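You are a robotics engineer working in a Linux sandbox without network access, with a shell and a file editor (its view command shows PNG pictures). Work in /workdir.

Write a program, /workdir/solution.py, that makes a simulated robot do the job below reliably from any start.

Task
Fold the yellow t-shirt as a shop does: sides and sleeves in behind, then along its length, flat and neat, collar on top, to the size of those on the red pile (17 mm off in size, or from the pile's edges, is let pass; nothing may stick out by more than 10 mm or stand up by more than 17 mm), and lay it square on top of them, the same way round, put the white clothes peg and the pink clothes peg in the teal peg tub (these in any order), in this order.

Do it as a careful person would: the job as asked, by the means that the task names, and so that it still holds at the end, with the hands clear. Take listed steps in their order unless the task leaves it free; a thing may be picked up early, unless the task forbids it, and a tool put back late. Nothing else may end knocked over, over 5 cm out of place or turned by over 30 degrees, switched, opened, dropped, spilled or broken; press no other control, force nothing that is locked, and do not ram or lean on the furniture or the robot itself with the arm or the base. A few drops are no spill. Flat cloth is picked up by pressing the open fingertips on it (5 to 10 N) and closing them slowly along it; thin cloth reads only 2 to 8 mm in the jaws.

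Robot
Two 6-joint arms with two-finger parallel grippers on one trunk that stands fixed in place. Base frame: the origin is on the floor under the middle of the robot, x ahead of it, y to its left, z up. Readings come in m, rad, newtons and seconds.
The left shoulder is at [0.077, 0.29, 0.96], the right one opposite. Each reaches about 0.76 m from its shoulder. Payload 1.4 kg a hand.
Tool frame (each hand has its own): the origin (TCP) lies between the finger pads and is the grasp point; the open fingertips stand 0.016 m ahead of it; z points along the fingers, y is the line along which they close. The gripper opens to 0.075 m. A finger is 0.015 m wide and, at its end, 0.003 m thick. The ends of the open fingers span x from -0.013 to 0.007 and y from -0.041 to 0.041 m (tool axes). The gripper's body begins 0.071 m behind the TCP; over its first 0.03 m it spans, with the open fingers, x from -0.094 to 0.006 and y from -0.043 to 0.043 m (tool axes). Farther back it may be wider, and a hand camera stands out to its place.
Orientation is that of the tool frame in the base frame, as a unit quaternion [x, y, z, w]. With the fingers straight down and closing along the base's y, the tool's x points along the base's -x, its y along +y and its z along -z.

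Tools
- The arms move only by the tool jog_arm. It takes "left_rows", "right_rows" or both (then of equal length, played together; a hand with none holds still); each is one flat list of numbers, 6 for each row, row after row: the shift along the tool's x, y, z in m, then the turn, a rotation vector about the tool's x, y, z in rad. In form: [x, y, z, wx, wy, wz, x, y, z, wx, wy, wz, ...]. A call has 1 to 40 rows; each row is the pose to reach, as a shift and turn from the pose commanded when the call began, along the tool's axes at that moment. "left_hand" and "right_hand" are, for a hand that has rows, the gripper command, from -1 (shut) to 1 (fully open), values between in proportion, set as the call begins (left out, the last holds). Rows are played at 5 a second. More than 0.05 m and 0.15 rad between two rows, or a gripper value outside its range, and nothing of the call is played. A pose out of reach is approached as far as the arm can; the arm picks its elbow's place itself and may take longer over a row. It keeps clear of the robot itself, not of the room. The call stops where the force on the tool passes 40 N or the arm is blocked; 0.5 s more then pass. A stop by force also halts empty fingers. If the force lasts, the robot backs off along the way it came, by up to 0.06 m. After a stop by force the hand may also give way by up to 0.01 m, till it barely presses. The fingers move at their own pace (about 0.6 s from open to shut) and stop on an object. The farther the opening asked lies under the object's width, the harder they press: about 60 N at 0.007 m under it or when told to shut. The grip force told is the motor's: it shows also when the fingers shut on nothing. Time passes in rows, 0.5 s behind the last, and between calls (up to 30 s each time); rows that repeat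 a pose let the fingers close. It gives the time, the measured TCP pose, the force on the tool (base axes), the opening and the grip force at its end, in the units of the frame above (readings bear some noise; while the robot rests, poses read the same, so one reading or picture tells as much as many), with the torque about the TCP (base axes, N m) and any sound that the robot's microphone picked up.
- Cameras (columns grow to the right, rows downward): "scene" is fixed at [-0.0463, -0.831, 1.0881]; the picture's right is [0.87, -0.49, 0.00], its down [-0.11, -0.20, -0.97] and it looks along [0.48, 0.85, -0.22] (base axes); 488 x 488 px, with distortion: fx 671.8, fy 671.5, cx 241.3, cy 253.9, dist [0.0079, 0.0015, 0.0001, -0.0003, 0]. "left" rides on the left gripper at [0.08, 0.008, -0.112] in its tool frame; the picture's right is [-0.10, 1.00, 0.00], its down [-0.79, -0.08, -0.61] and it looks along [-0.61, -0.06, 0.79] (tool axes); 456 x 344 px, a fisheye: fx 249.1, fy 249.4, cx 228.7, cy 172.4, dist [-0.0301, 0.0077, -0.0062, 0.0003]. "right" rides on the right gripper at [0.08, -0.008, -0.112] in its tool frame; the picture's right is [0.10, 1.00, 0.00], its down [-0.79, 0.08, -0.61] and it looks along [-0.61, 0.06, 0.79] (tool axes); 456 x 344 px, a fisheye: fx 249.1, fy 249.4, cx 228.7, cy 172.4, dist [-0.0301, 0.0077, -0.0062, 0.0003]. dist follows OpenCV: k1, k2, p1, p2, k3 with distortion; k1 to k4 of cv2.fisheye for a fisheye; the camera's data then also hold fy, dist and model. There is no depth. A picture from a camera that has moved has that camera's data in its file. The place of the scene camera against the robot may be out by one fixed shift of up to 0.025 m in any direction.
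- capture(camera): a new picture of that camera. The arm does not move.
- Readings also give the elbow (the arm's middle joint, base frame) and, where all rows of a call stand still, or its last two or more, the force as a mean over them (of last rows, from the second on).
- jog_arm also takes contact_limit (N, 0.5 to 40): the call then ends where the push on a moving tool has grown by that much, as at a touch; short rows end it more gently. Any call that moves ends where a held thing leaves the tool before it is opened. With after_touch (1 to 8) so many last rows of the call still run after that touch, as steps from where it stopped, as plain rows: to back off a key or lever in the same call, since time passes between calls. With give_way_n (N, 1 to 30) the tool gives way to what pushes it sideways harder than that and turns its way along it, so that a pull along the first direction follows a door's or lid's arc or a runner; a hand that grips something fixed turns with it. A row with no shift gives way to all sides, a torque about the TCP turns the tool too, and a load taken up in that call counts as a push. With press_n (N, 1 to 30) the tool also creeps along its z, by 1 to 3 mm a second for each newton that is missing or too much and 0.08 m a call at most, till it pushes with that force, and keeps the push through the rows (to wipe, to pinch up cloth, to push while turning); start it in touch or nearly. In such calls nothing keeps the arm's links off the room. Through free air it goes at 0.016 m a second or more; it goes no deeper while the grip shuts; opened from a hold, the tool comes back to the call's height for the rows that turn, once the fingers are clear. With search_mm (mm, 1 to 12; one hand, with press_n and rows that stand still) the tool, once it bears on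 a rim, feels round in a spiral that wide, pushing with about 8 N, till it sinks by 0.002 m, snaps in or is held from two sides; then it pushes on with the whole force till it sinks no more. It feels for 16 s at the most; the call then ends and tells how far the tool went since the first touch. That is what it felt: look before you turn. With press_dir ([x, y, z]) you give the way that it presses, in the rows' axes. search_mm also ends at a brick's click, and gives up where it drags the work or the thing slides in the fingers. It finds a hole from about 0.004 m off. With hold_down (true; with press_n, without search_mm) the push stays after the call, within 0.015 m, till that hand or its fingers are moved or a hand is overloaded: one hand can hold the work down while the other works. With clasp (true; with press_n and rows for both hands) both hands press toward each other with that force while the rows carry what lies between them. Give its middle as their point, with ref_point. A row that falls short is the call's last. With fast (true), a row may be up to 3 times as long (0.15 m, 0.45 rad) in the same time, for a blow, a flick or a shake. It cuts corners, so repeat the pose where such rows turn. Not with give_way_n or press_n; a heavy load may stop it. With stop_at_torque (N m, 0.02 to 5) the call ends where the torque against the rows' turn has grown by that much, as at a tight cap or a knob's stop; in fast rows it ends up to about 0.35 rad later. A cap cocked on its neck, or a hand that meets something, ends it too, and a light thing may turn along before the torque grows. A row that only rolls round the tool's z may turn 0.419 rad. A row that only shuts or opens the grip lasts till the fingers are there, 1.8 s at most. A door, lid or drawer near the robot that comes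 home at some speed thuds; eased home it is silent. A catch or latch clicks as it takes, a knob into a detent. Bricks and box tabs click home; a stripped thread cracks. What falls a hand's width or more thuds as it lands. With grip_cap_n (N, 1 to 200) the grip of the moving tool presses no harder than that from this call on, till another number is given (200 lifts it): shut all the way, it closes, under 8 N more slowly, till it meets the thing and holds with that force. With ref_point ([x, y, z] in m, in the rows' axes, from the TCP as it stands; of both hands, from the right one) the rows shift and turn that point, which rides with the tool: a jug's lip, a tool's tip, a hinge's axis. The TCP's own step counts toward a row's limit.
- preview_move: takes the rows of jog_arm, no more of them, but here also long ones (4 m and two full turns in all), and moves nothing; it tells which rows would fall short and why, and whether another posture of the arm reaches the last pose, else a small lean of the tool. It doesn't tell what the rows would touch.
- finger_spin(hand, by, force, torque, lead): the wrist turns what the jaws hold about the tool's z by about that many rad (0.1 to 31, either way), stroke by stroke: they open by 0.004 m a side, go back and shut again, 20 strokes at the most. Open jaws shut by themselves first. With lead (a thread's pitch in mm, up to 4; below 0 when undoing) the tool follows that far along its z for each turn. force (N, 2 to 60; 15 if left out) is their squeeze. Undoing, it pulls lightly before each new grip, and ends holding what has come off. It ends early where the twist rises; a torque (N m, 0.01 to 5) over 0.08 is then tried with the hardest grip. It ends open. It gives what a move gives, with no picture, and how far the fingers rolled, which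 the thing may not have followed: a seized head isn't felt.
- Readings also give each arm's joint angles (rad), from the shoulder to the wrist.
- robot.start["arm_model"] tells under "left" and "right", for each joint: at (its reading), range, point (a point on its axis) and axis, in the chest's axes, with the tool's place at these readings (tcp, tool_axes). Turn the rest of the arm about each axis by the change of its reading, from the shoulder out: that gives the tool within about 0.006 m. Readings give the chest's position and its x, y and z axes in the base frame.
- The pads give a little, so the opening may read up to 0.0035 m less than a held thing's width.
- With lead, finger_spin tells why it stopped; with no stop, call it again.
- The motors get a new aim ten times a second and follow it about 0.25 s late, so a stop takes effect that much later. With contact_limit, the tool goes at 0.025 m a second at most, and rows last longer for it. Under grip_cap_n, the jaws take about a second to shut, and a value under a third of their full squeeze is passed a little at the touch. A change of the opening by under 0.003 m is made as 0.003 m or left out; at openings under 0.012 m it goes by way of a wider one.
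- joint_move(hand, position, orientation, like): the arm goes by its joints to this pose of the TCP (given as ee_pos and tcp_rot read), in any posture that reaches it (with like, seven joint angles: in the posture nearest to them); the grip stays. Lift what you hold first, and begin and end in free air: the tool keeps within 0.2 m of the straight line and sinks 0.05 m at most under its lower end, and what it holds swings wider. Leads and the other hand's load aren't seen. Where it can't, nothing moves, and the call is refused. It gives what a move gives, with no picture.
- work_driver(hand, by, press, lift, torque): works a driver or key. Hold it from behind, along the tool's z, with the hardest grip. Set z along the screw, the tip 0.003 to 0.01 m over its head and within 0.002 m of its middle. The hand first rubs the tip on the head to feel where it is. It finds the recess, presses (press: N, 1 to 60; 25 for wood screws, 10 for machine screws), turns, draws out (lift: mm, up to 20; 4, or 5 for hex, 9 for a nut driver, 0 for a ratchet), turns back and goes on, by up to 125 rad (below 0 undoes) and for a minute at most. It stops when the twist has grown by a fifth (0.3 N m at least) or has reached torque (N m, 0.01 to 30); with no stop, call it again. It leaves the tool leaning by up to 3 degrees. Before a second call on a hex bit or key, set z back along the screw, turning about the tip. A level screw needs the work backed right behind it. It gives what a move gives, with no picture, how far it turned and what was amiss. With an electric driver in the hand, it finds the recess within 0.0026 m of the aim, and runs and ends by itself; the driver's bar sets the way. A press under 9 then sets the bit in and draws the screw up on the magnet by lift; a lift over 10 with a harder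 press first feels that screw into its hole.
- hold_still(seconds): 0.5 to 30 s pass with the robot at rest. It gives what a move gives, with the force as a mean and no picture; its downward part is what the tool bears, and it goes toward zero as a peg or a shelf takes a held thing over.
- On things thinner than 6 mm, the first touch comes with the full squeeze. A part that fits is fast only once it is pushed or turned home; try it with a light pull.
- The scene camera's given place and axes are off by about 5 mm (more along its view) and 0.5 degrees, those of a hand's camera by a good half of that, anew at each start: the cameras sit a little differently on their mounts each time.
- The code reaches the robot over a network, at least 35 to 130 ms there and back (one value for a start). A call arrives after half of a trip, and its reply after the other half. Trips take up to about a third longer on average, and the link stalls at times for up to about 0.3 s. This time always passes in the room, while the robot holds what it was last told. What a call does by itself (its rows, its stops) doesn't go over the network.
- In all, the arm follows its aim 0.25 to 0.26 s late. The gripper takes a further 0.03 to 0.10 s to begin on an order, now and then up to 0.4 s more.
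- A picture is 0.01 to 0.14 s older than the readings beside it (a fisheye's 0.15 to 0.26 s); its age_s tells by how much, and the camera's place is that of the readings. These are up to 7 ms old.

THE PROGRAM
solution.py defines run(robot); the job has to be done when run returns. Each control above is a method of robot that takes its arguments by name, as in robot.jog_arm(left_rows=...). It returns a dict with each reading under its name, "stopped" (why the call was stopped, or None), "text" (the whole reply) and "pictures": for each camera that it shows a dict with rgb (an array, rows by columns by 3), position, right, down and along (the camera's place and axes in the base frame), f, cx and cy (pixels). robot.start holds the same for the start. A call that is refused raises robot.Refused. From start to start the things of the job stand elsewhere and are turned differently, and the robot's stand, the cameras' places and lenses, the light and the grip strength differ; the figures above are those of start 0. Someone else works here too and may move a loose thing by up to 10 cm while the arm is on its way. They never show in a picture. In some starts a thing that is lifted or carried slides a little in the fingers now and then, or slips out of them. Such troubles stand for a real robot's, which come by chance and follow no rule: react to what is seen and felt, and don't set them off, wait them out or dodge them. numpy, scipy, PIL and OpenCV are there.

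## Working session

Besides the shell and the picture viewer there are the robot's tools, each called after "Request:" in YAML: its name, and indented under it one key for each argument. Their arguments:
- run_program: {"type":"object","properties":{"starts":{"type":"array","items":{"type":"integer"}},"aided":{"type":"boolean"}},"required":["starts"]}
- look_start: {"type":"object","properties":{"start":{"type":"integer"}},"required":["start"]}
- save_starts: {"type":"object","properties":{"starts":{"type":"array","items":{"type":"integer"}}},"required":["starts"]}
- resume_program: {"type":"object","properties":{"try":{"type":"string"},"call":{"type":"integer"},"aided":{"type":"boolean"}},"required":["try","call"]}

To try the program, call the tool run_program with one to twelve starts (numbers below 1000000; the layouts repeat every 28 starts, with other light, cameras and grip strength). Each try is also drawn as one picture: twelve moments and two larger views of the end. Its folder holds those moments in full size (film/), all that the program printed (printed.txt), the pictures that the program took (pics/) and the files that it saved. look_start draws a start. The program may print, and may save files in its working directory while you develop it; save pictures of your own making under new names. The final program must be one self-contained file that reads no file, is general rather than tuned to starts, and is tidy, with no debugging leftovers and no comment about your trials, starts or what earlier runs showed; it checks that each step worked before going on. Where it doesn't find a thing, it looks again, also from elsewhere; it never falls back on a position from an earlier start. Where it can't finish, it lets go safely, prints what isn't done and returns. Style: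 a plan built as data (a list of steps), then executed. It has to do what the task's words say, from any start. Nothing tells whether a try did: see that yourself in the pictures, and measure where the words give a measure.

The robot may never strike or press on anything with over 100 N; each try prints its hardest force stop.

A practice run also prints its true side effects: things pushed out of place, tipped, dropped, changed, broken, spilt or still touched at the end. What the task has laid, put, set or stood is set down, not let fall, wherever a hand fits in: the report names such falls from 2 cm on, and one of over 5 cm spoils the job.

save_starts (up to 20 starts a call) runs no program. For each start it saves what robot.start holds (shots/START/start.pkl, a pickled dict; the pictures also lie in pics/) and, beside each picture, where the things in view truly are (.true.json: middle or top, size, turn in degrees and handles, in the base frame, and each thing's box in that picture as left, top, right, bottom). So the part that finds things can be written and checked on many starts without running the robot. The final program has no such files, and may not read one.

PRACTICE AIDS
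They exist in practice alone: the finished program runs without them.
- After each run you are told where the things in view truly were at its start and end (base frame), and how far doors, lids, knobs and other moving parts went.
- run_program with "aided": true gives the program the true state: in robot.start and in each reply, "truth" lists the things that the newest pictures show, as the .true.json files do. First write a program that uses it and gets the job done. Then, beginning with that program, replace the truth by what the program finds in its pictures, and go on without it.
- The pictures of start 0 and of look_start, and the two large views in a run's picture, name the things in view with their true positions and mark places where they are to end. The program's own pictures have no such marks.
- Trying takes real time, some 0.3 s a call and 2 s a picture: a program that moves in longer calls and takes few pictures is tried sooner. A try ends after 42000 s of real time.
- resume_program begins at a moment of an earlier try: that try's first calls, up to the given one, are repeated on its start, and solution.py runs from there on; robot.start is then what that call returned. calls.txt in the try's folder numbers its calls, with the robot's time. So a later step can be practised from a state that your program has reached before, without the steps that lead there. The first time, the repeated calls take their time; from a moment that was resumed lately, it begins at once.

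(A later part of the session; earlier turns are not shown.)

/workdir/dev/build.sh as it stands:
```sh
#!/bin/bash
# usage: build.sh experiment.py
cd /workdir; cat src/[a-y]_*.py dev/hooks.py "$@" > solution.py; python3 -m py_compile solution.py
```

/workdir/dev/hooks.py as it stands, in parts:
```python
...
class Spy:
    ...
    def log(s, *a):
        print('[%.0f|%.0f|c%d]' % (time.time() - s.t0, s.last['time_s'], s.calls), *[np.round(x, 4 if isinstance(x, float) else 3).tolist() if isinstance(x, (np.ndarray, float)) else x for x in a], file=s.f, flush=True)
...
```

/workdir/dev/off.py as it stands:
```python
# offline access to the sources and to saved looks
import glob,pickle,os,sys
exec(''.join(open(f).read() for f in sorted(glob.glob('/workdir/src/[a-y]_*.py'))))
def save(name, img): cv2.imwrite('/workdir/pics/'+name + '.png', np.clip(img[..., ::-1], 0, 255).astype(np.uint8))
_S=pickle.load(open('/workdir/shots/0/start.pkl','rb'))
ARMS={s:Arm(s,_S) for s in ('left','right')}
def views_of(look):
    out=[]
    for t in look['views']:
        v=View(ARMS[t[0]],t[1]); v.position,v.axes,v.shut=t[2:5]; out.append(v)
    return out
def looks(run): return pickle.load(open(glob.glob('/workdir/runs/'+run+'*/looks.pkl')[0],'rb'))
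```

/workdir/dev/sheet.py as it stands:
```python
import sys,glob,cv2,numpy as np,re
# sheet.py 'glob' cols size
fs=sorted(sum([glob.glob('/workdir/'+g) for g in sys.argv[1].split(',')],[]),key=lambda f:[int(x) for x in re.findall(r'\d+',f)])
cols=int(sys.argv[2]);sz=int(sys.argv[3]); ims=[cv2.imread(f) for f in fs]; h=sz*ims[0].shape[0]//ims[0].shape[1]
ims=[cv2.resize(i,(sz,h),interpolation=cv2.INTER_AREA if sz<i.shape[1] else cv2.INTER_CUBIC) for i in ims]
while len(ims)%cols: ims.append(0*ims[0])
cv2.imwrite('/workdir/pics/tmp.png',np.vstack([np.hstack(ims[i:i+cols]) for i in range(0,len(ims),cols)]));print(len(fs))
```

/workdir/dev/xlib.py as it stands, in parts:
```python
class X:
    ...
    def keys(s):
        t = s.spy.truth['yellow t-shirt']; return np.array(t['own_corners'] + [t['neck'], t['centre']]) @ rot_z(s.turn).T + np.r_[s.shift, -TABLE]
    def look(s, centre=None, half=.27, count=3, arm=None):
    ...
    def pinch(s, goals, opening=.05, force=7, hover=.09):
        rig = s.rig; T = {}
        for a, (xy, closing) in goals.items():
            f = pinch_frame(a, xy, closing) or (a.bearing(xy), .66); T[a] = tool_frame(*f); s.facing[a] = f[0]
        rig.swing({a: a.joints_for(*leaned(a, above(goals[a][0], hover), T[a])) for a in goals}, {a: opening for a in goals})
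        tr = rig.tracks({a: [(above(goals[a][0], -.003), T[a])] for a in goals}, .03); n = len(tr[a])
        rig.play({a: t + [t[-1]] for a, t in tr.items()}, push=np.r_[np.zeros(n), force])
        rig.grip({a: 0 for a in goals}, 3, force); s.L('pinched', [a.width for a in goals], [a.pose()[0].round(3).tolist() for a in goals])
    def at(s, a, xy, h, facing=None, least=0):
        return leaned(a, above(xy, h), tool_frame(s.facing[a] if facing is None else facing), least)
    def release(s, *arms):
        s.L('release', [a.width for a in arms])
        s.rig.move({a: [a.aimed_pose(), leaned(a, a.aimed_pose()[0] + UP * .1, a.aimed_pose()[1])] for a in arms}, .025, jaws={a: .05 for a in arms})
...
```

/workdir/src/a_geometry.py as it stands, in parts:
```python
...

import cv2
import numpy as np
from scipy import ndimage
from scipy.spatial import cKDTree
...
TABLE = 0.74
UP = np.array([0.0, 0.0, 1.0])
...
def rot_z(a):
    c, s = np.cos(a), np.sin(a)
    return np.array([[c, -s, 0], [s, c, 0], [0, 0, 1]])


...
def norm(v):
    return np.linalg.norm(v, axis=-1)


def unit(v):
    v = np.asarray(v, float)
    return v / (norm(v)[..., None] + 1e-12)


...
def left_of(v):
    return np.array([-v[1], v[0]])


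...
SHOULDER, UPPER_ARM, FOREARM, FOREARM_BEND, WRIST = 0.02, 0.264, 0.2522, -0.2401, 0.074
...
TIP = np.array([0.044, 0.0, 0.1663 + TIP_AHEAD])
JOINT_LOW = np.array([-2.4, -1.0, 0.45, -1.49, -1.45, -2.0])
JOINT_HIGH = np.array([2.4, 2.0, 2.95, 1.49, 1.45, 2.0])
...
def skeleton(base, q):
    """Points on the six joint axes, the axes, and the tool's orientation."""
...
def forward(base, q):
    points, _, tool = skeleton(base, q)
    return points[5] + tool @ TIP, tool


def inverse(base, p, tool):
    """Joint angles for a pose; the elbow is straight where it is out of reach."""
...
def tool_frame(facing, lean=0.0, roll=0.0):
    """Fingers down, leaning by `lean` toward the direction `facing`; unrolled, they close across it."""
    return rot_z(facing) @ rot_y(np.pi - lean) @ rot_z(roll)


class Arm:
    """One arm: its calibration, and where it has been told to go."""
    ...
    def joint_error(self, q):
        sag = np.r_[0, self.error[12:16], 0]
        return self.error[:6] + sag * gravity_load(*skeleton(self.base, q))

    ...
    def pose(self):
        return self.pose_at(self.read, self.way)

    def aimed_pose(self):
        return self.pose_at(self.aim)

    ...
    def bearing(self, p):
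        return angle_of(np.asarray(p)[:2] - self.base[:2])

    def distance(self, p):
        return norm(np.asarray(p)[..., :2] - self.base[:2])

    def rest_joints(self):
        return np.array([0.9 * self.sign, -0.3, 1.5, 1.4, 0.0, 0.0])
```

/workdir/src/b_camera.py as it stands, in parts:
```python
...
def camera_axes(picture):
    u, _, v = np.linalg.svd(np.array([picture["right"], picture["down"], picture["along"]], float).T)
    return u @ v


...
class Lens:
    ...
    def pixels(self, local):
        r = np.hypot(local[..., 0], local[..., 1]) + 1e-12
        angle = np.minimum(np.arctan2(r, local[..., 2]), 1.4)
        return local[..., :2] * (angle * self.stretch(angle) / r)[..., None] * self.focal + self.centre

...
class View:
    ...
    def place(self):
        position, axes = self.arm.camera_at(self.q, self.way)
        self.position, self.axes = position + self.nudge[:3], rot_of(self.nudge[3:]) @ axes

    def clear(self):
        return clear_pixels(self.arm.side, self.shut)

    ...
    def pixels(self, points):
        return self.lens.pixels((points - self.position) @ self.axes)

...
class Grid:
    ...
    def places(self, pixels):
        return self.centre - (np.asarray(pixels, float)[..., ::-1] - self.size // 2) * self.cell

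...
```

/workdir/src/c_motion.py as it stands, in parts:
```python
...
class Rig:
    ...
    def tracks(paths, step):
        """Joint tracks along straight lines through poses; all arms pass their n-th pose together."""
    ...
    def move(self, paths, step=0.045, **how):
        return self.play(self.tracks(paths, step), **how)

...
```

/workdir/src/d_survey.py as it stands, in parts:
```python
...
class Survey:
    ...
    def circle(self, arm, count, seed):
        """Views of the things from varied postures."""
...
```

Request:
resume_program:
  try: "runs/009_start38"
  call: 232
  aided: true

```text
start 38: the program ran to its end; ended at 446 s after 129 calls; force stops 1, the hardest at 41 N; side effects: none; picture: runs/010_start38/film.png
truly, at the start (base frame, m): yellow t-shirt middle [0.532, 0.137, 0.766], its own corners (two of the hem, then the upper outer ends) [[0.55, 0.131, 0.741], [0.514, 0.187, 0.741], [0.491, 0.223, 0.745], [0.6, 0.065, 0.741]], the middle of its top edge [0.528, 0.252, 0.741], 24% lying open; white clothes peg middle [0.404, -0.076, 0.748], turned 179.0 degrees; teal peg tub top [0.277, -0.319, 0.744], turned -89.0 degrees; pink clothes peg middle [0.276, -0.098, 0.748], turned -15.0 degrees; teal peg tub middle [0.277, -0.319, 0.76], turned -89.0 degrees; folded red t-shirt middle [0.52, -0.238, 0.771], turned -77.0 degrees; folded red t-shirt middle [0.519, -0.229, 0.75], turned -80.0 degrees
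truly, at the end (base frame, m): yellow t-shirt middle [0.437, 0.129, 0.751], its own corners (two of the hem, then the upper outer ends) [[0.639, 0.248, 0.742], [0.608, -0.028, 0.75], [0.353, 0.105, 0.755], [0.36, 0.145, 0.777]], the middle of its top edge [0.245, 0.133, 0.742], 51% lying open; white clothes peg middle [0.404, -0.076, 0.748], turned 179.0 degrees; pink clothes peg middle [0.276, -0.098, 0.748], turned -15.0 degrees; teal peg tub middle [0.277, -0.319, 0.76], turned -89.0 degrees
truly, parts that move: top dark chest of drawers dark drawer slides from 0 (shut) to 313 (open) mm: 0 at the start, 0 to 0 on the way, 0 at the end
```

```bash
cd /workdir && cut -c1-150 runs/010_start38/log.txt; python3 dev/sheet.py 'runs/010*/look*.png' 3 500
```

```text
[81|388|c89] /workdir/runs/010_start38 1798967590.4481 fit 0.4197 [0.029, 0.216, -0.396, 0.923, 0.004]
[85|393|c93] look 1 0.93 0.771 [[0.669, 0.306, 0.002], [0.663, -0.01, 0.01], [0.355, -0.043, 0.001], [0.361, 0.359, 0.001], [0.244, 0.156, 0.002], [0.
[107|398|c96] pinched [0.0025] [[0.34, -0.034, 0.737]]
[136|400|c97] release [0.0025]
[153|406|c102] look 2 0.73 0.779 [[0.669, 0.305, 0.002], [0.608, -0.009, 0.011], [0.356, 0.135, 0.017], [0.361, 0.359, 0.001], [0.243, 0.156, 0.002], 
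[156|410|c105] pinched [0.0] [[0.645, 0.009, 0.735]]
[160|412|c106] release [0.0]
[164|417|c111] look 3 0.73 0.779 [[0.669, 0.305, 0.002], [0.608, -0.009, 0.011], [0.356, 0.135, 0.017], [0.361, 0.359, 0.001], [0.243, 0.156, 0.002], 
[195|423|c114] pinched [0.0028] [[0.362, 0.357, 0.735]]
[253|427|c115] release [0.0025]
[290|433|c120] look 4 0.51 0.797 [[0.633, 0.267, 0.002], [0.61, -0.01, 0.01], [0.351, 0.116, 0.015], [0.357, 0.156, 0.037], [0.243, 0.141, 0.002], [0.
[292|438|c123] pinched [0.0] [[0.645, 0.289, 0.731]]
[294|440|c124] release [0.0]
[299|446|c129] look 5 0.51 0.797 [[0.633, 0.267, 0.002], [0.61, -0.01, 0.01], [0.351, 0.116, 0.015], [0.357, 0.156, 0.037], [0.243, 0.141, 0.002], [0.
5
```

View /workdir/pics/tmp.png

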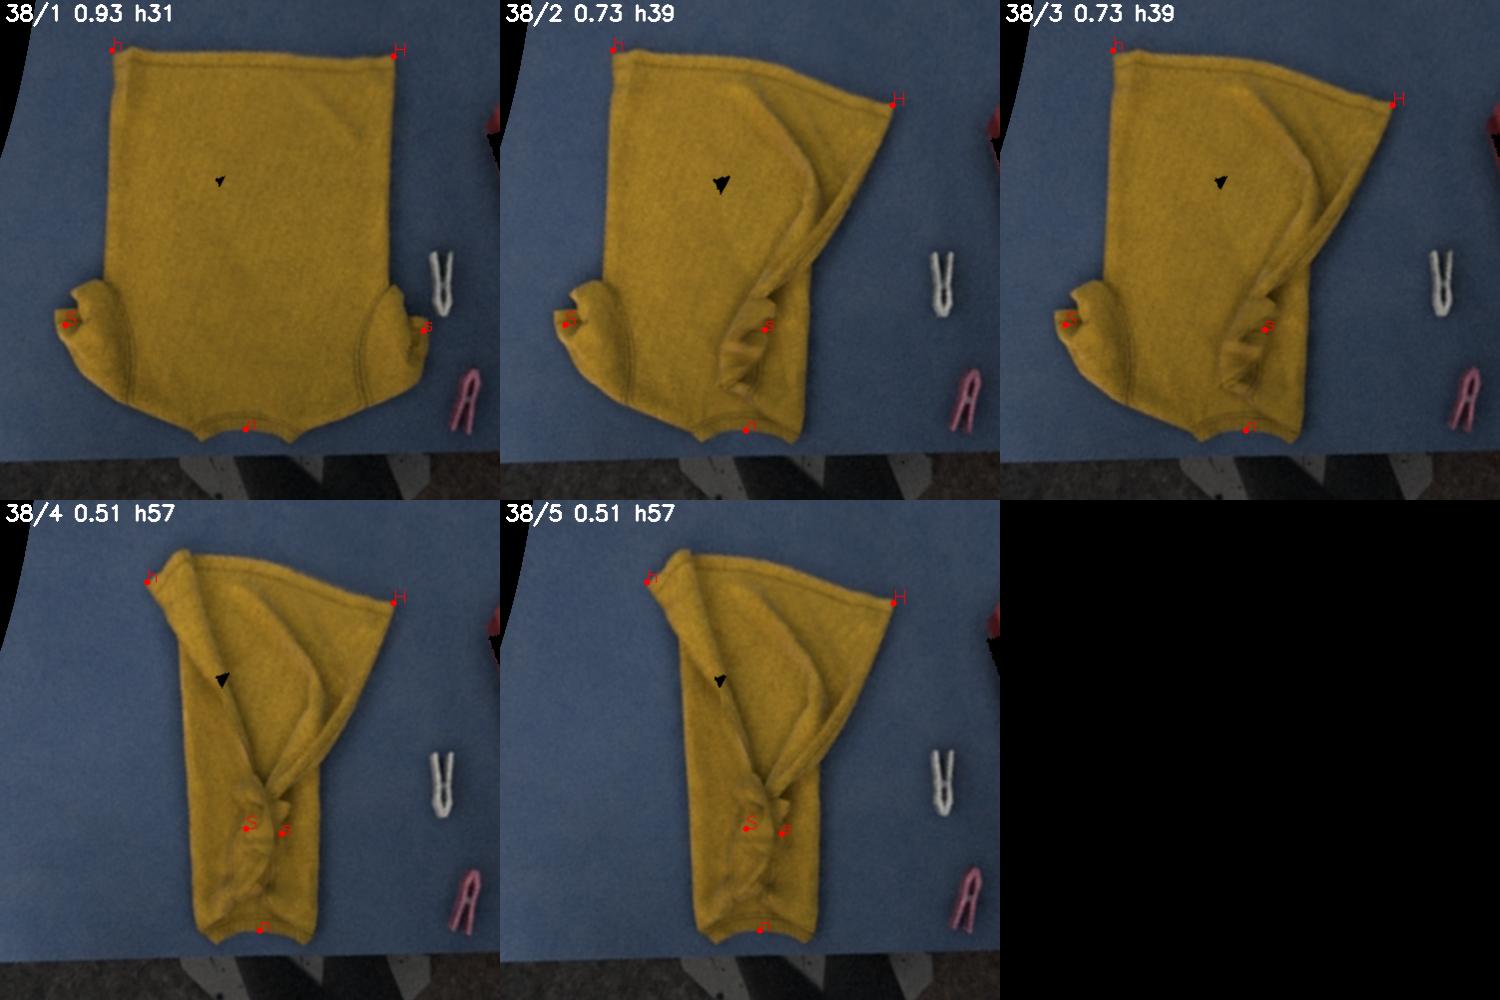

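```bash
cd /workdir && ls runs/009_start38/pics/*scene.png runs/008_start150/pics/*scene.png; cat > /tmp/a.py <<'EOF'
exec(open('/workdir/dev/off.py').read())
ims=[]
def crop(v,p,r=45):
    u=v.pixels(p).astype(int); 
    if not(r*.5<u[0]<456-r*.5 and r*.5<u[1]<344-r*.5) or not v.clear()[u[1],u[0]]: return
    ims.append(cv2.resize(cv2.getRectSubPix(v.rgb,(2*r,2*r),(float(u[0]),float(u[1]))),(300,300),interpolation=cv2.INTER_CUBIC))
for L in looks('009')[-2:]:
  for k in (2,3):
    for v in views_of(L): crop(v,L['K'][k]+[0,0,TABLE])
ims=ims[:10]
while len(ims)<10: ims.append(0*ims[0])
top=np.vstack([np.hstack(ims[:5]),np.hstack(ims[5:])])
sc=[cv2.resize(cv2.imread(sorted(glob.glob(f'/workdir/runs/{r}*/pics/*scene.png'))[-1])[...,::-1],(750,750),interpolation=cv2.INTER_CUBIC) for r in ('008','009')]
save('tmp',np.vstack([top*1.3,np.hstack(sc)]))
EOF
python3 /tmp/a.py
```

```text
runs/008_start150/pics/260_scene.png
runs/009_start38/pics/246_scene.png
```

View /workdir/pics/tmp.png

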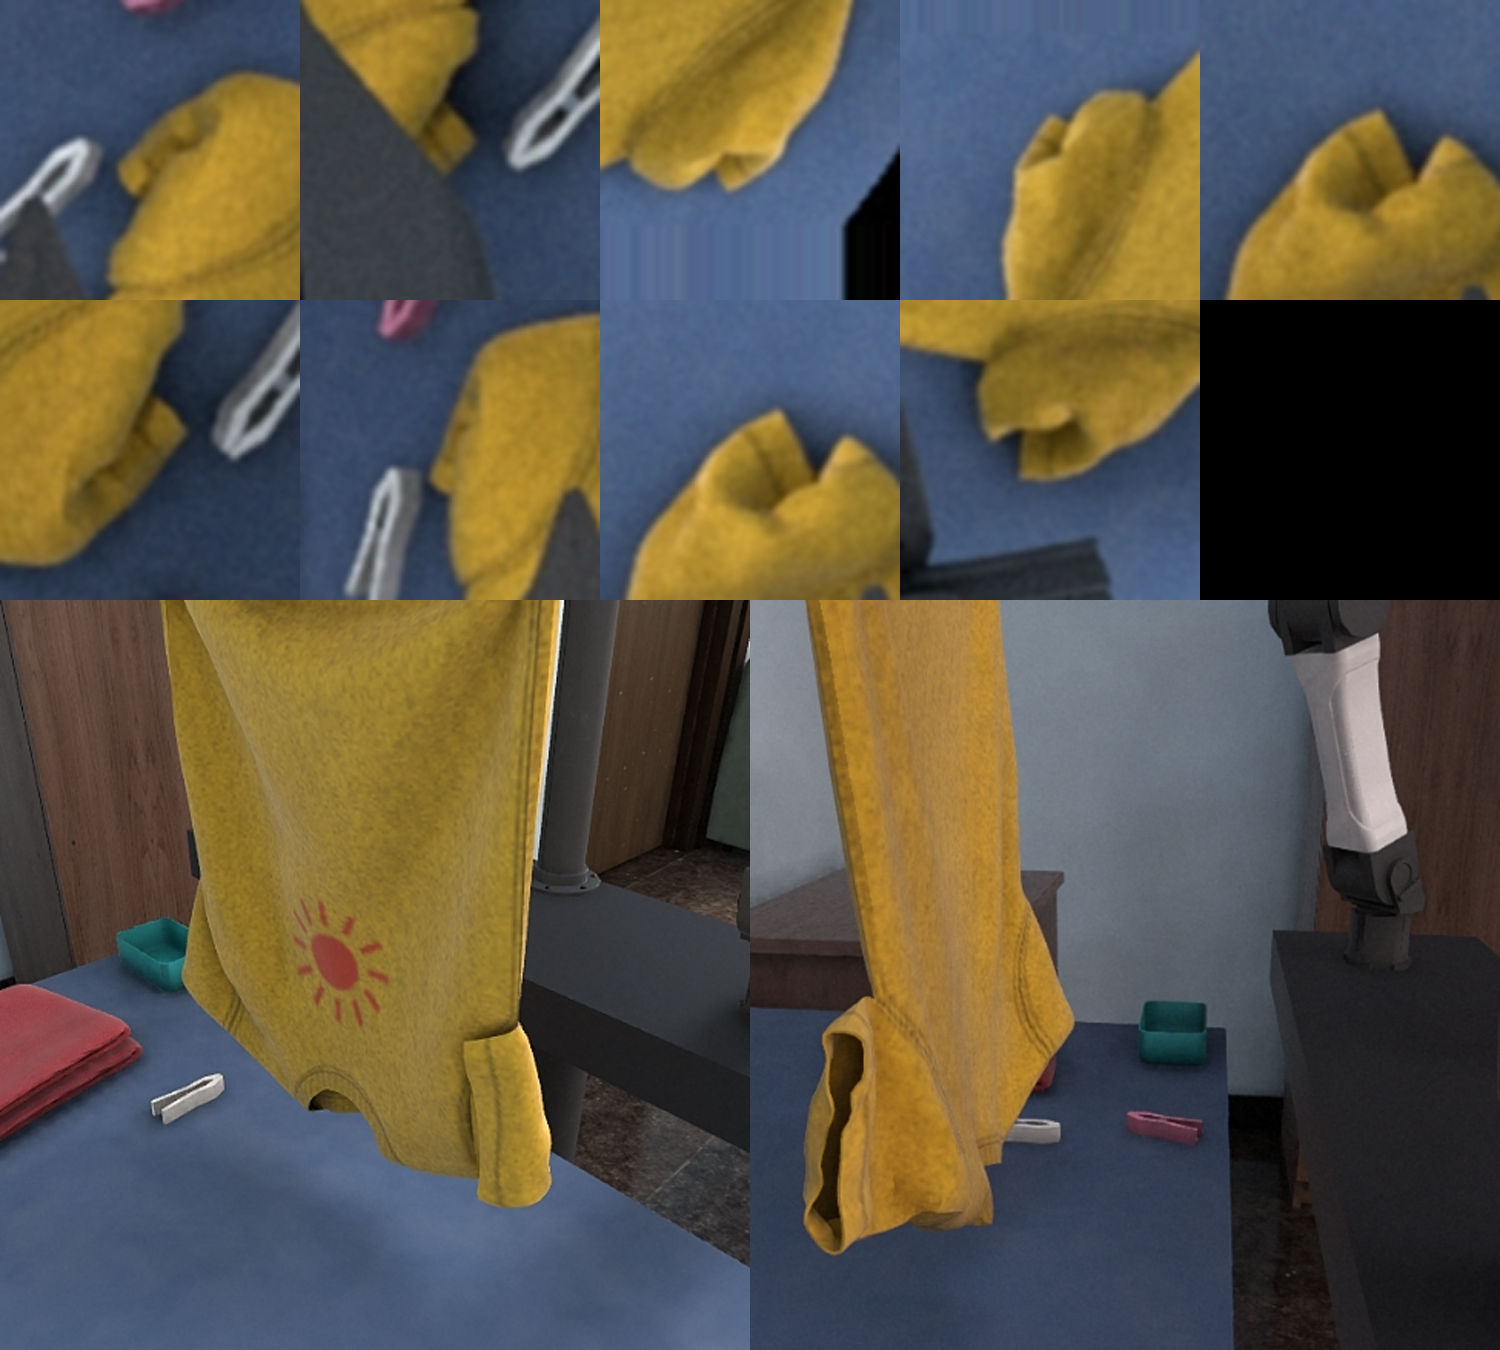

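```bash
cd /workdir
cat > dev/x5.py <<'EOF'
def run(robot):
    x = X(robot); rig = x.rig; l, r = rig.arms
    def frame():
        K = x.keys(); o = K[:2, :2].mean(0); v = unit(K[4, :2] - o); return K[4, :2] - v * .424, left_of(v), v
    x.look((.45, .15), .24, 1)
    o, u, v = frame()
    x.pinch({l: (o - u * .125 + v * .383, u), r: (o + u * .125 + v * .383, u)}, opening=.03)
    y = .19
    both = lambda X, h, w=.25: {a: x.at(a, (X, y + a.sign * w / 2), h, a.bearing((X, y + a.sign * w / 2)) * np.clip((X - .3) / .4, 0, 1)) for a in rig.arms}
    def go(ps, step): rig.move({a: [p[a] for p in ps] for a in rig.arms}, step)
    go([{a: x.at(a, a.aimed_pose()[0], .1) for a in rig.arms}, both(.45, .3), both(.55, .46), both(.68, .46)], .07)
    x.spy.capture(camera='scene'); x.L('hang2', x.keys(), l.width, r.width, l.pose()[0], r.pose()[0])
    go([both(.68 - .41 * t, .36 * (1 - t) + .012) for t in np.linspace(0, 1, 5)], .05)
    x.release(l, r); x.look((.45, .19), .25, 3)
    # one-handed drags
    o, u, v = frame(); p = o - u * .14 + v * .02
    x.pinch({l: (p, None)}, opening=.025); q = p + [-.06, .12]; x.facing[l] += .3
    rig.move({l: [x.at(l, q, .008)]}, .02); x.release(l); x.look((.45, .25), .25, 3)
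    o, u, v = frame(); p = o + v * .405
    x.pinch({l: (p, u)}, opening=.025); q = p + [.02, -.1]; x.facing[l] += .3
    rig.move({l: [x.at(l, q, .008)]}, .02); x.release(l); x.look((.45, .22), .25, 3)
EOF
bash dev/build.sh dev/xlib.py dev/x5.py
cat > dev/show.sh <<'EOF'
#!/bin/bash
# show.sh [cols] [size]: log and looks of the newest run
cd /workdir; R=$(ls -d runs/* | tail -1); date; echo $R; grep -v ' look ' $R/log.txt | cut -c1-${3:-130}; tail -n 5 $R/printed.txt; python3 dev/sheet.py "$R/look*.png" ${1:-3} ${2:-500}
EOF
```

```text
(no output)
```

Request:
resume_program:
  try: "runs/009_start38"
  call: 232
  aided: true

```text
start 38: the program ran to its end; ended at 359 s after 44 calls; force stops 0; side effects: none; picture: runs/011_start38/film.png
truly, at the start (base frame, m): yellow t-shirt middle [0.532, 0.137, 0.766], its own corners (two of the hem, then the upper outer ends) [[0.55, 0.131, 0.741], [0.514, 0.187, 0.741], [0.491, 0.223, 0.745], [0.6, 0.065, 0.741]], the middle of its top edge [0.528, 0.252, 0.741], 24% lying open; white clothes peg middle [0.404, -0.076, 0.748], turned 179.0 degrees; teal peg tub top [0.277, -0.319, 0.744], turned -89.0 degrees; pink clothes peg middle [0.276, -0.098, 0.748], turned -15.0 degrees; teal peg tub middle [0.277, -0.319, 0.76], turned -89.0 degrees; folded red t-shirt middle [0.52, -0.238, 0.771], turned -77.0 degrees; folded red t-shirt middle [0.519, -0.229, 0.75], turned -80.0 degrees
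truly, at the end (base frame, m): yellow t-shirt middle [0.43, 0.195, 0.746], its own corners (two of the hem, then the upper outer ends) [[0.544, 0.446, 0.743], [0.69, 0.169, 0.752], [0.402, 0.086, 0.741], [0.311, 0.264, 0.741]], the middle of its top edge [0.273, 0.085, 0.752], 82% lying open; white clothes peg middle [0.404, -0.076, 0.748], turned 179.0 degrees; pink clothes peg middle [0.276, -0.098, 0.748], turned -15.0 degrees; folded red t-shirt middle [0.52, -0.238, 0.771], turned -77.0 degrees; folded red t-shirt middle [0.519, -0.229, 0.75], turned -80.0 degrees; teal peg tub middle [0.277, -0.319, 0.76], turned -89.0 degrees
```

```bash
bash /workdir/dev/show.sh 4 450
```

```text
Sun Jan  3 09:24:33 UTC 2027
runs/011_start38
[2|293|c5] /workdir/runs/011_start38 1798967930.1785 fit 0.4197 [0.029, 0.216, -0.396, 0.923, 0.004]
[103|306|c11] pinched [0.004, 0.0031] [[0.286, 0.281, 0.737], [0.28, 0.035, 0.738]]
[136|309|c13] hang2 [[0.812, 0.279, 0.145], [0.789, 0.07, 0.117], [0.677, 0.082, 0.354], [0.669, 0.329, 0.373], [0.655, 0.194, 0.4
[171|312|c14] release [0.0037, 0.0025]
[206|328|c25] pinched [0.0022] [[0.628, 0.342, 0.733]]
[225|330|c26] release [0.0022]
[301|348|c36] pinched [0.0025] [[0.267, 0.194, 0.737]]
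[317|350|c37] release [0.0022]
4
```

View /workdir/pics/tmp.png

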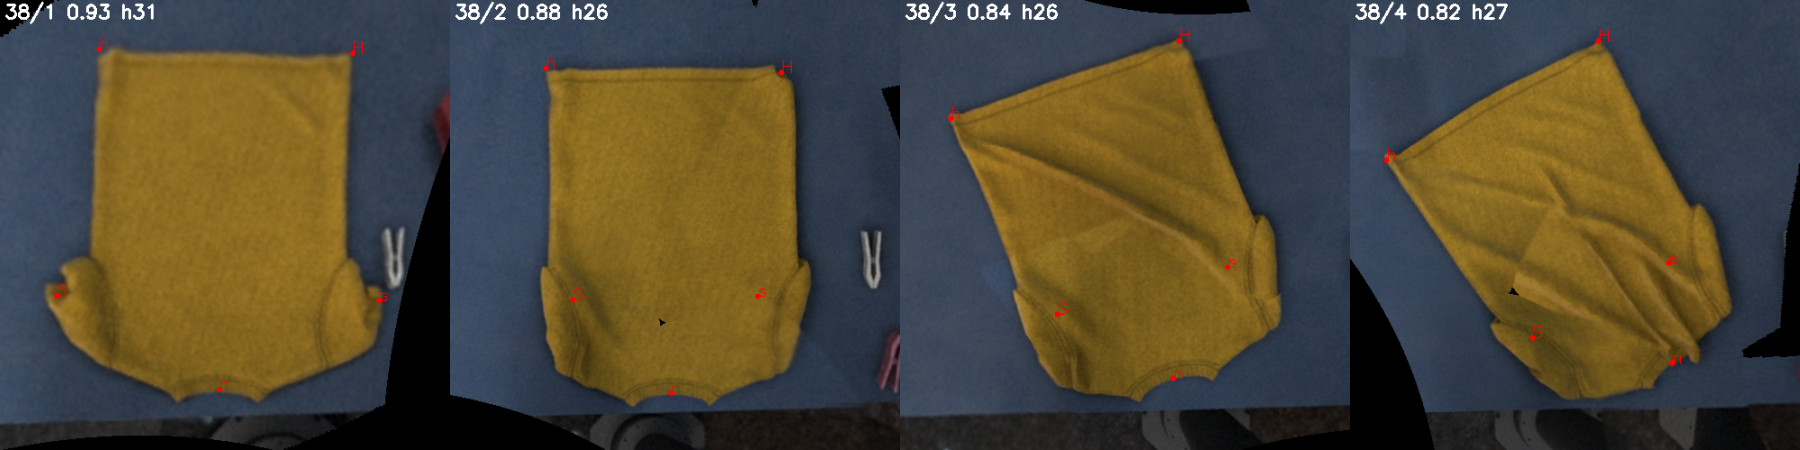

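```bash
cd /workdir
cat > /tmp/a.py <<'EOF'
exec(open('/workdir/dev/off.py').read())
HAND=np.array([(0,0,-.015,.018),(-.02,0,-.055,.035),(-.044,0,-.11,.058),(-.044,0,-.16,.05),(.08,0,-.135,.035),(.025,0,-.15,.035)])
ims=[]
for s in (2,5,13,14):
    d=pickle.load(open(f'/workdir/shots/{s}/start.pkl','rb')); pic=d['pictures']['scene']; im=cv2.resize(np.array(pic['rgb']),None,fx=2,fy=2,interpolation=cv2.INTER_CUBIC); A=camera_axes(pic)
    im=(255*(im/255.)**.6).astype(np.uint8)
    for side in ('left','right'):
        a=Arm(side,d); P,ax,T=skeleton(a.base,a.read); tip=P[5]+T@TIP
        B=[(tip+T@h[:3],h[3]) for h in HAND]+[(P[k],.045) for k in (1,2,3,4)]
        for c,r in B:
            q=(c-pic['position'])@A; u=(q[:2]/q[2]*pic['f']+[pic['cx'],pic['cy']])*2
            cv2.circle(im,tuple(u.astype(int)),int(2*r/q[2]*pic['f']),(0,255,0),1)
    ims.append(im[:560])
save('tmp',np.vstack([np.hstack(ims[:2]),np.hstack(ims[2:])]))
EOF
python3 /tmp/a.py
```

```text
(no output)
```

View /workdir/pics/tmp.png

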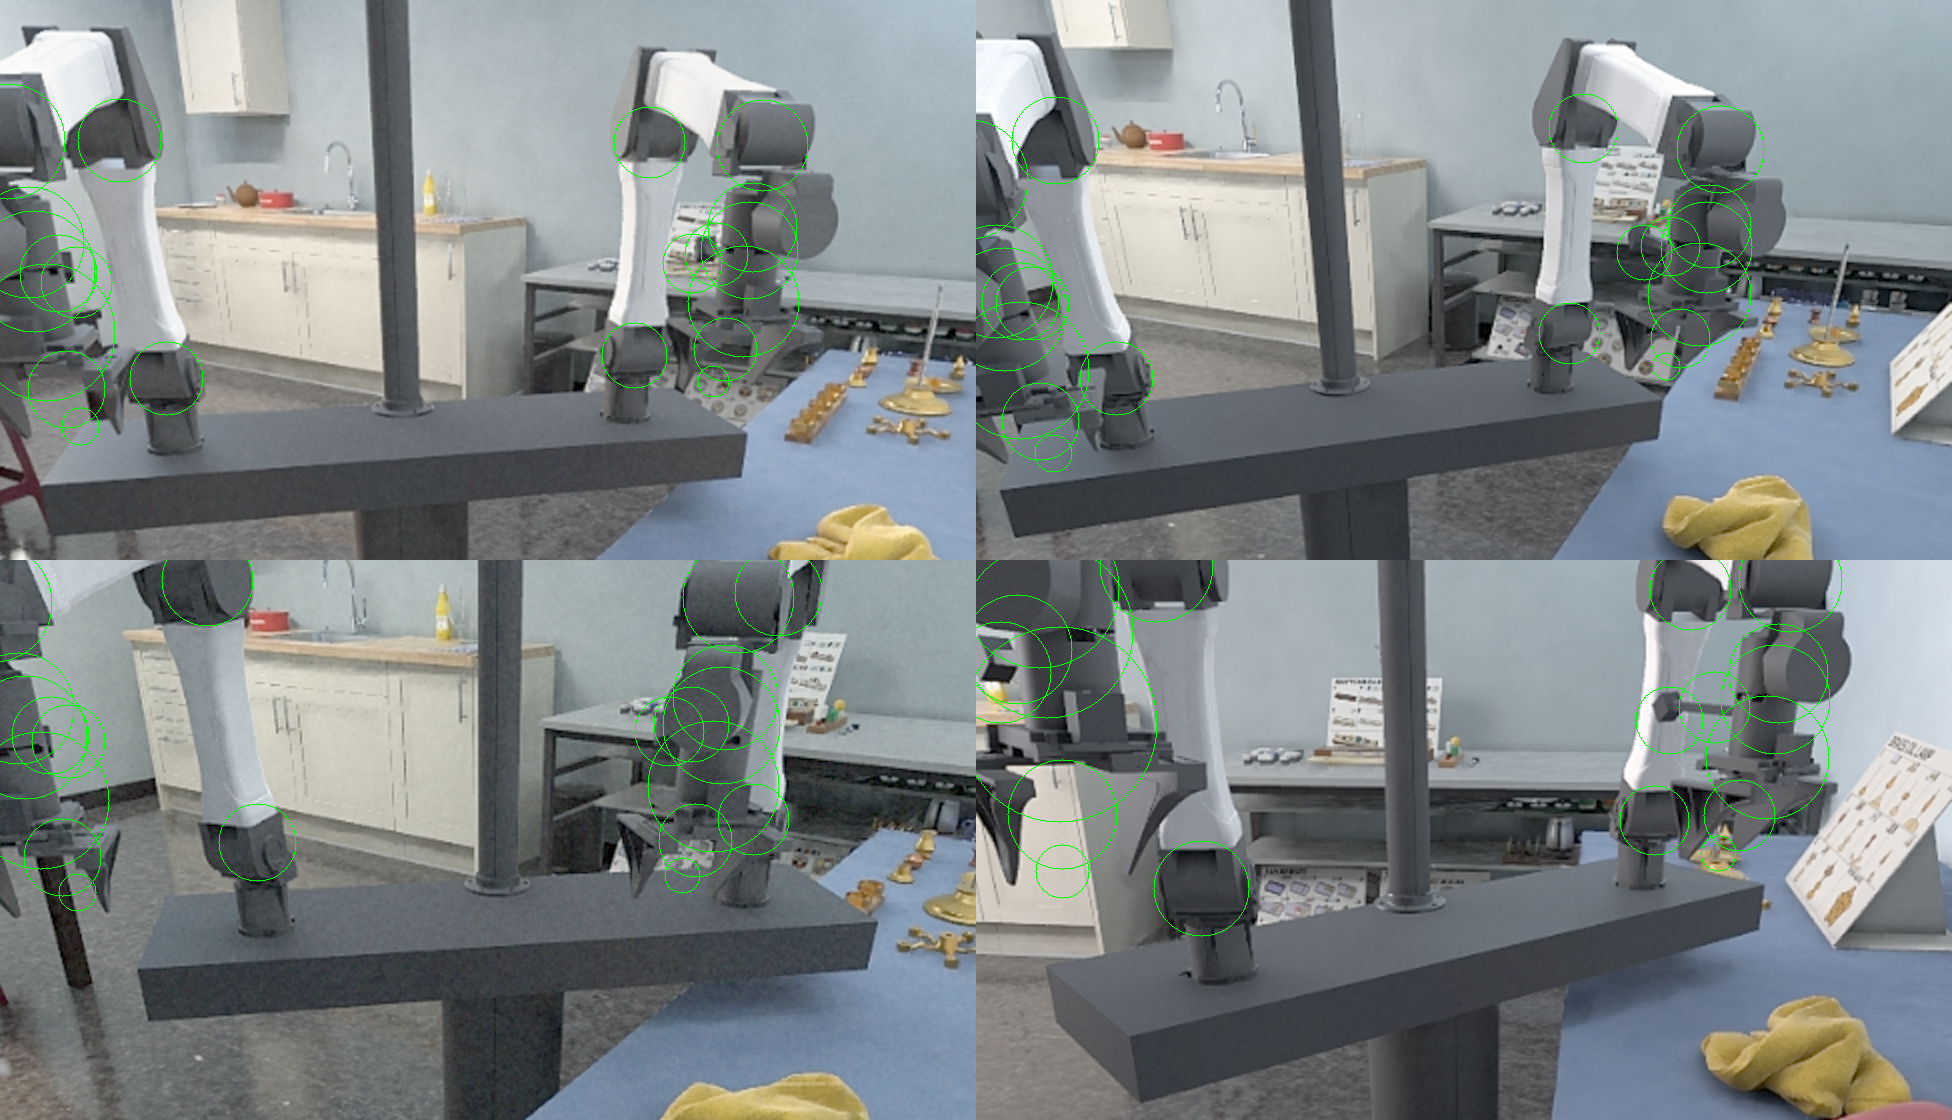

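```bash
cd /workdir && cat > /tmp/a.py <<'EOF'
exec(open('/workdir/dev/off.py').read())
for s,pts in ((2,[(25,487),(745,433),(742,476),(175,450),(628,420),(402,410)]),(5,[(1001-976,489),(1662-976,392),(1118-976,468),(1578-976,390),(1338-976,387)]),(14,[(1068-976,1005-560),(1760-976,885-560),(1205-976,992-560),(1650-976,884-560)])):
    pic=pickle.load(open(f'/workdir/shots/{s}/start.pkl','rb'))['pictures']['scene']; A=camera_axes(pic)
    for z in (.893,):
        R=np.c_[(np.array(pts)-[pic['cx'],pic['cy']])/pic['f'],np.ones(len(pts))]@A.T
        print((pic['position']+R*((z-pic['position'][2])/R[:,2])[:,None])[:,:2].round(3).tolist())
EOF
python3 /tmp/a.py
mv src/e_hands.py dev/oldhands.py
cat > src/e_planner.py <<'EOF'
# ---------------------------------------------------------------- planning the arms' postures

BALLS = np.array([0.02, 0.03, 0.03, 0.05, 0.038, 0.016, 0.016, 0.04, 0.038, 0.045, 0.04, 0.04, 0.05])
TRANSIT_ROWS, HOVER_HEIGHTS = 6, (0.09, 0.055, 0.025)
PINCH_ROW = TRANSIT_ROWS + len(HOVER_HEIGHTS)


def bodies(base, q):
    """For many postures at once: the fingertips, the tool's y and z axes, and the centres of the arm's BALLS."""
    swing, lift, bend, tilt, yaw, roll = np.moveaxis(q[..., None], -2, 0)
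    out = np.concatenate([np.cos(swing), np.sin(swing), 0 * swing], -1)
    side = out[..., [1, 0, 2]] * [-1, 1, 0]

    def ray(angle):
        return np.sin(angle) * out + np.cos(angle) * UP

    elbow = base + SHOULDER * out + UPPER_ARM * ray(lift)
    knuckle = elbow + FOREARM * ray(lift + bend + FOREARM_BEND)
    back, ahead, under = -ray(lift + bend), ray(lift + bend + tilt), ray(lift + bend + tilt + np.pi / 2)
    wrist = knuckle + WRIST * ahead
    across, z = np.cos(yaw) * side + np.sin(yaw) * ahead, np.cos(yaw) * ahead - np.sin(yaw) * side
    x, y = np.cos(roll) * under + np.sin(roll) * across, np.cos(roll) * across - np.sin(roll) * under
    tip = wrist + TIP[0] * x + TIP[2] * z
    roots = tip - 0.03 * x - 0.07 * z
    return tip, y, z, np.stack([
        tip - 0.008 * x - 0.035 * z, roots + 0.033 * y, roots - 0.033 * y, wrist + 0.082 * z, wrist + 0.04 * z,
        tip + 0.08 * x - 0.13 * z, tip + 0.035 * x - 0.13 * z, wrist, wrist - 0.045 * under, knuckle,
        knuckle + 0.08 * back, knuckle + 0.16 * back, knuckle + 0.24 * back], -2)


class Block:
    """An upright box that the arms keep clear of."""

    def __init__(self, centre, turn, half, top):
        self.centre, self.turn, self.half, self.top = np.asarray(centre, float), turn, np.asarray(half, float), top

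    def beyond(self, places):
        return abs((np.asarray(places)[..., :2] - self.centre) @ rot_z(self.turn)[:2, :2]) - self.half

    def gap(self, places):
        """Signed distance of places (x, y) or points (x, y, z)."""
        over = self.beyond(places)
        if np.shape(places)[-1] == 3:
            over = np.concatenate([over, places[..., 2:] - self.top], -1)
        return norm(np.maximum(over, 0)) + np.minimum(over.max(-1), 0)


TRUNK = [Block((0.0, 0.0), 0.0, (0.125, 0.44), 0.895), Block((0.0, 0.0), 0.0, (0.03, 0.03), 2.0)]


class Way:
    """Where a hand's fingertips are to be row by row, the direction in which they close, and where they point.

    `twist` and `tilt` say by what angle the closing and the pointing may comfortably be off.
    """

    def __init__(self, places, closing=0.0, twist=9.0, pointing=-UP, tilt=0.8):
        self.places = np.array(places, float)
        count = len(self.places)
        self.closing, self.twist, self.tilt = (np.broadcast_to(v, count).astype(float) for v in (closing, twist, tilt))
        self.pointing = np.broadcast_to(pointing, (count, 3))

    def with_approach(self):
        first = np.r_[np.zeros(PINCH_ROW, int), :len(self.places)]
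        way = Way(*(v[first] for v in (self.places, self.closing, self.twist, self.pointing, self.tilt)))
        way.places[:PINCH_ROW, 2] += np.r_[[0.15] * TRANSIT_ROWS, HOVER_HEIGHTS]
        way.twist[:TRANSIT_ROWS] = way.tilt[:TRANSIT_ROWS] = 9.0
        return way


class Course:
    """Joint tracks along the hands' ways that keep within the joints' ranges and clear of everything.

    With `pinch`, they begin with an approach that sets both fingertips level on each way's first place.
    """

    def __init__(self, ways, blocks, pinch):
        self.arms, self.blocks, self.pinch = list(ways), blocks, pinch
        self.ways = [way.with_approach() if pinch else way for way in ways.values()]
        rows = np.arange(len(self.ways[0].places))[:, None]
        self.bound = (rows >= TRANSIT_ROWS) | (not pinch)
        self.touch = (rows == PINCH_ROW) & pinch
        self.start = np.concatenate([arm.aim + arm.joint_error(arm.aim) for arm in self.arms])
        guesses = itertools.product(*(self.guesses(arm, way) for arm, way in zip(self.arms, self.ways)))
        rough = min((self.improve(np.hstack(guess), 7) for guess in guesses), key=lambda result: result[0])
        self.cost, q = self.improve(rough[1], 25)
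        self.fault = abs(self.strains(q)[0]).max()
        self.sound = self.fault < 4
        self.tracks = {arm: np.array([row - arm.joint_error(row) for row in q[:, 6 * i:6 * i + 6]])
                       for i, arm in enumerate(self.arms)}

    def guesses(self, arm, way):
        bearings = np.unwrap([arm.bearing(p) for p in way.places])
        rolls = np.unwrap(bearings + np.pi / 2 - way.closing, period=np.pi) * (way.twist.min() < 3)
        wanted = (rolls.max() + rolls.min()) / 2 if self.pinch else rolls[0] - arm.aim[5]
        rolls -= np.pi * np.round(wanted / np.pi)
        other = rolls - np.pi * np.sign(rolls.mean() + 1e-9)
        leans = np.clip((arm.distance(way.places) - 0.42) * 3, 0, 1.3) + 3 * np.maximum(way.places[:, 2] - 0.95, 0)
        for option in [rolls] + [other] * bool(self.pinch and abs(other).max() < 2.4):
            q = np.array([inverse(arm.base, p, tool_frame(bearing, min(lean, 1.7), roll))
                          for p, bearing, lean, roll in zip(way.places, bearings, leans, np.clip(option, -1.9, 1.9))])
            if self.pinch:
                q[:TRANSIT_ROWS] = np.linspace(arm.aim, q[0], TRANSIT_ROWS + 1)[1:]
            yield np.clip(q, JOINT_LOW + 0.1, JOINT_HIGH)

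    def strains(self, q):
        """What must hold and what is only wished for, each scaled so that 1 is slight."""
        musts, wishes, balls = [], [], []
        for i, (arm, way) in enumerate(zip(self.arms, self.ways)):
            joints = q[..., 6 * i:6 * i + 6]
            tip, y, z, centres = bodies(arm.base + arm.error[22:25], joints)
            balls.append(centres)
            read = joints - arm.error[:6]
            gaps = np.min([block.gap(centres[..., 1:10, :]) for block in self.blocks], 0)
            gaps = np.minimum(gaps, centres[..., 1:10, 2] - TABLE)
            gaps = np.minimum(gaps, norm(centres[..., 1:10, :] - arm.base) - 0.06) - BALLS[1:10]
            musts += [(tip - way.places) * self.bound / 0.001, np.maximum(0.012 - gaps, 0) / 0.002,
                      np.maximum(TABLE + 0.1 - tip[..., 2:], 0) * ~self.bound / 0.005,
                      (read - np.clip(read, JOINT_LOW, JOINT_HIGH)) / 0.005, y[..., 2:] * self.touch / 0.015,
                      np.maximum(z[..., 2:] + 0.76, 0) * self.touch / 0.01,
                      np.maximum(0.85 - read[..., 2:3], 0) * self.touch / 0.06]
            astray = y[..., 0] * np.sin(way.closing) - y[..., 1] * np.cos(way.closing)
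            wishes += [np.stack([astray, 0.5 * y[..., 2]], -1) / way.twist[:, None],
                       (z - way.pointing) / way.tilt[:, None], np.maximum(1.2 - read[..., 2:3], 0) / 0.35]
        if len(balls) == 2:
            gaps = norm(balls[0][..., None, :] - balls[1][..., None, :, :]) - BALLS - BALLS[:, None]
            musts.append(np.maximum(0.02 - gaps.min(-1), 0) / 0.003)
        return np.concatenate(musts, -1), np.concatenate(wishes, -1)

    def improve(self, q, rounds):
        """Damped Gauss-Newton on the strains and on the tracks' roughness."""
        count, width = q.shape
        stiffness, damping = 0.2**-2, 30.0

        def cost_of(track):
            steps = np.diff(track, axis=0, prepend=self.start[None])
            return sum((part**2).sum() for part in self.strains(track)) + stiffness * (steps**2).sum()

        cost = cost_of(q)
        for _ in range(rounds):
            strain = np.concatenate(self.strains(q + 1e-5 * np.eye(width + 1, width, -1)[:, None]), -1)
            change = ((strain[1:] - strain[0]) * 1e5).transpose(1, 0, 2)
            steps = np.diff(q, axis=0, prepend=self.start[None], append=q[-1:])
            slope = (change @ strain[0][..., None])[..., 0] - stiffness * np.diff(steps, axis=0)
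            squares, bands = change @ change.transpose(0, 2, 1), np.zeros((width + 1, count, width))
            for k in range(width):
                bands[k, :, :width - k] = np.diagonal(squares, k, 1, 2)
            bands[width] = -stiffness
            diagonal = bands[0] + stiffness * np.r_[[2] * (count - 1), 1][:, None]
            for _ in range(6):
                bands[0] = diagonal + damping
                trial = q - solveh_banded(bands.reshape(width + 1, -1), slope.ravel(), lower=True).reshape(q.shape)
                gain = cost - cost_of(trial)
                damping *= 0.4 if gain > 0 else 8
                if gain > 0:
                    q, cost = trial, cost - gain
                    break
            if gain < 0.02:
                break
        return cost, q


EOF
sed -i 's/^import cv2$/import itertools\n\nimport cv2/; s/^from scipy import ndimage$/from scipy import ndimage\nfrom scipy.linalg import solveh_banded/' src/a_geometry.py
cat > /tmp/a.py <<'EOF'
exec(open('/workdir/dev/off.py').read())
import time
np.set_printoptions(precision=2,suppress=True,linewidth=150)
l,r=ARMS['left'],ARMS['right']
for a in (l,r): a.aim=a.rest_joints()
q=np.array([.3,.5,1.2,.8,.3,.7]); print(bodies(l.base,q)[:3],forward(l.base,q))
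def line(*P,n=4): return np.vstack([np.linspace(a,b,n,endpoint=False) for a,b in zip(P,P[1:])]+[P[-1]])+[0,0,TABLE]
for W in ({l:Way(line((.355,-.043,0),(.35,.2,.3),(.6,.35,.5),(.22,.35,.01))),r:Way(line((.65,-.01,0),(.55,-.03,.3),(.6,.02,.5),(.3,.02,.01)))},
          {l:Way(line((.5,.05,0),(.5,.1,.1),(.5,.25,.02)),np.pi/2,.15),r:Way(line((.35,.05,0),(.35,.1,.1),(.35,.25,.02)),np.pi/2,.15)},
          {l:Way(line((.5,.05,0),(.5,.1,.1),(.5,.25,.02)),0,.15),r:Way(line((.35,.05,0),(.35,.1,.1),(.35,.25,.02)),0,.15)},
          {l:Way(line((.72,.3,0),(.5,.3,.1),(.82,.3,.05)))},{l:Way(line((.74,.3,0),(.5,.3,.1),(.84,.3,.05)))},{l:Way(line((.2,.3,0),(.16,.3,.01)))}):
    t=time.time(); c=Course(W,TRUNK,True); print(time.time()-t,c.cost,c.fault,[(v[PINCH_ROW],v[-1]) for v in c.tracks.values()])
EOF
python3 /tmp/a.py
```

```text
[[0.844, -0.261], [0.931, 0.384], [0.963, 0.321], [0.834, -0.14], [0.894, 0.294], [0.835, 0.086]]
[[0.79, -0.327], [0.922, 0.419], [0.805, -0.219], [0.887, 0.325], [0.787, 0.05]]
[[0.635, -0.574], [0.916, 0.081], [0.686, -0.484], [0.845, -0.011]]
(array([0.57, 0.43, 0.99]), array([0.41, 0.89, 0.2 ]), array([ 0.63, -0.11, -0.77])) (array([0.57, 0.43, 0.99]), array([[-0.66,  0.41,  0.63],
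       [ 0.44,  0.89, -0.11],
       [-0.61,  0.2 , -0.77]]))
0.09308004379272461 125.76383322342201 1.6651061412503276 [(array([-0.86,  0.92,  1.39,  0.66,  0.01,  0.06]), array([ 0.2 ,  0.74,  2.05,  0.9 , -0.06,  0.15])), (array([ 0.45,  1.31,  0.77,  0.33, -0.01, -0.02]), array([ 0.88,  0.82,  1.54,  0.72, -0.1 ,  0.02]))]
0.1299443244934082 63.01305729856159 0.09877805575821594 [(array([-0.53,  0.99,  1.26,  0.6 , -0.16, -0.5 ]), array([-0.13,  0.91,  1.32,  0.8 , -0.07, -0.15])), (array([ 1.07,  0.81,  1.73,  0.48,  0.27, -2.  ]), array([ 1.23,  1.17,  1.05,  0.47,  0.29, -1.98]))]
0.05878734588623047 45.80754409158948 0.05640565039152223 [(array([-0.48,  1.05,  1.13,  0.8 ,  0.3 ,  1.06]), array([-0.22,  0.94,  1.28,  0.98, -0.02,  1.33])), (array([ 0.9 ,  0.95,  1.33,  0.75, -0.09, -0.66]), array([ 1.04,  1.13,  1.02,  0.33, -0.25, -0.49]))]
0.021244049072265625 66.36109247732665 1.9923050141618548 [(array([0.  , 1.32, 0.75, 0.33, 0.01, 0.01]), array([-0.01,  1.51,  0.58, -0.21,  0.11,  0.64]))]
0.029128074645996094 153.7824863032193 5.376083156239952 [(array([0.  , 1.41, 0.6 , 0.34, 0.  , 0.  ]), array([-0.  ,  1.68,  0.45, -0.4 ,  0.2 ,  1.04]))]
0.009350776672363281 10.994895680078208 0.023195103142192863 [(array([ 0.02,  0.5 ,  2.4 ,  0.57,  0.01, -0.02]), array([ 0.  ,  0.55,  2.41,  0.68,  0.  , -0.01]))]
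```

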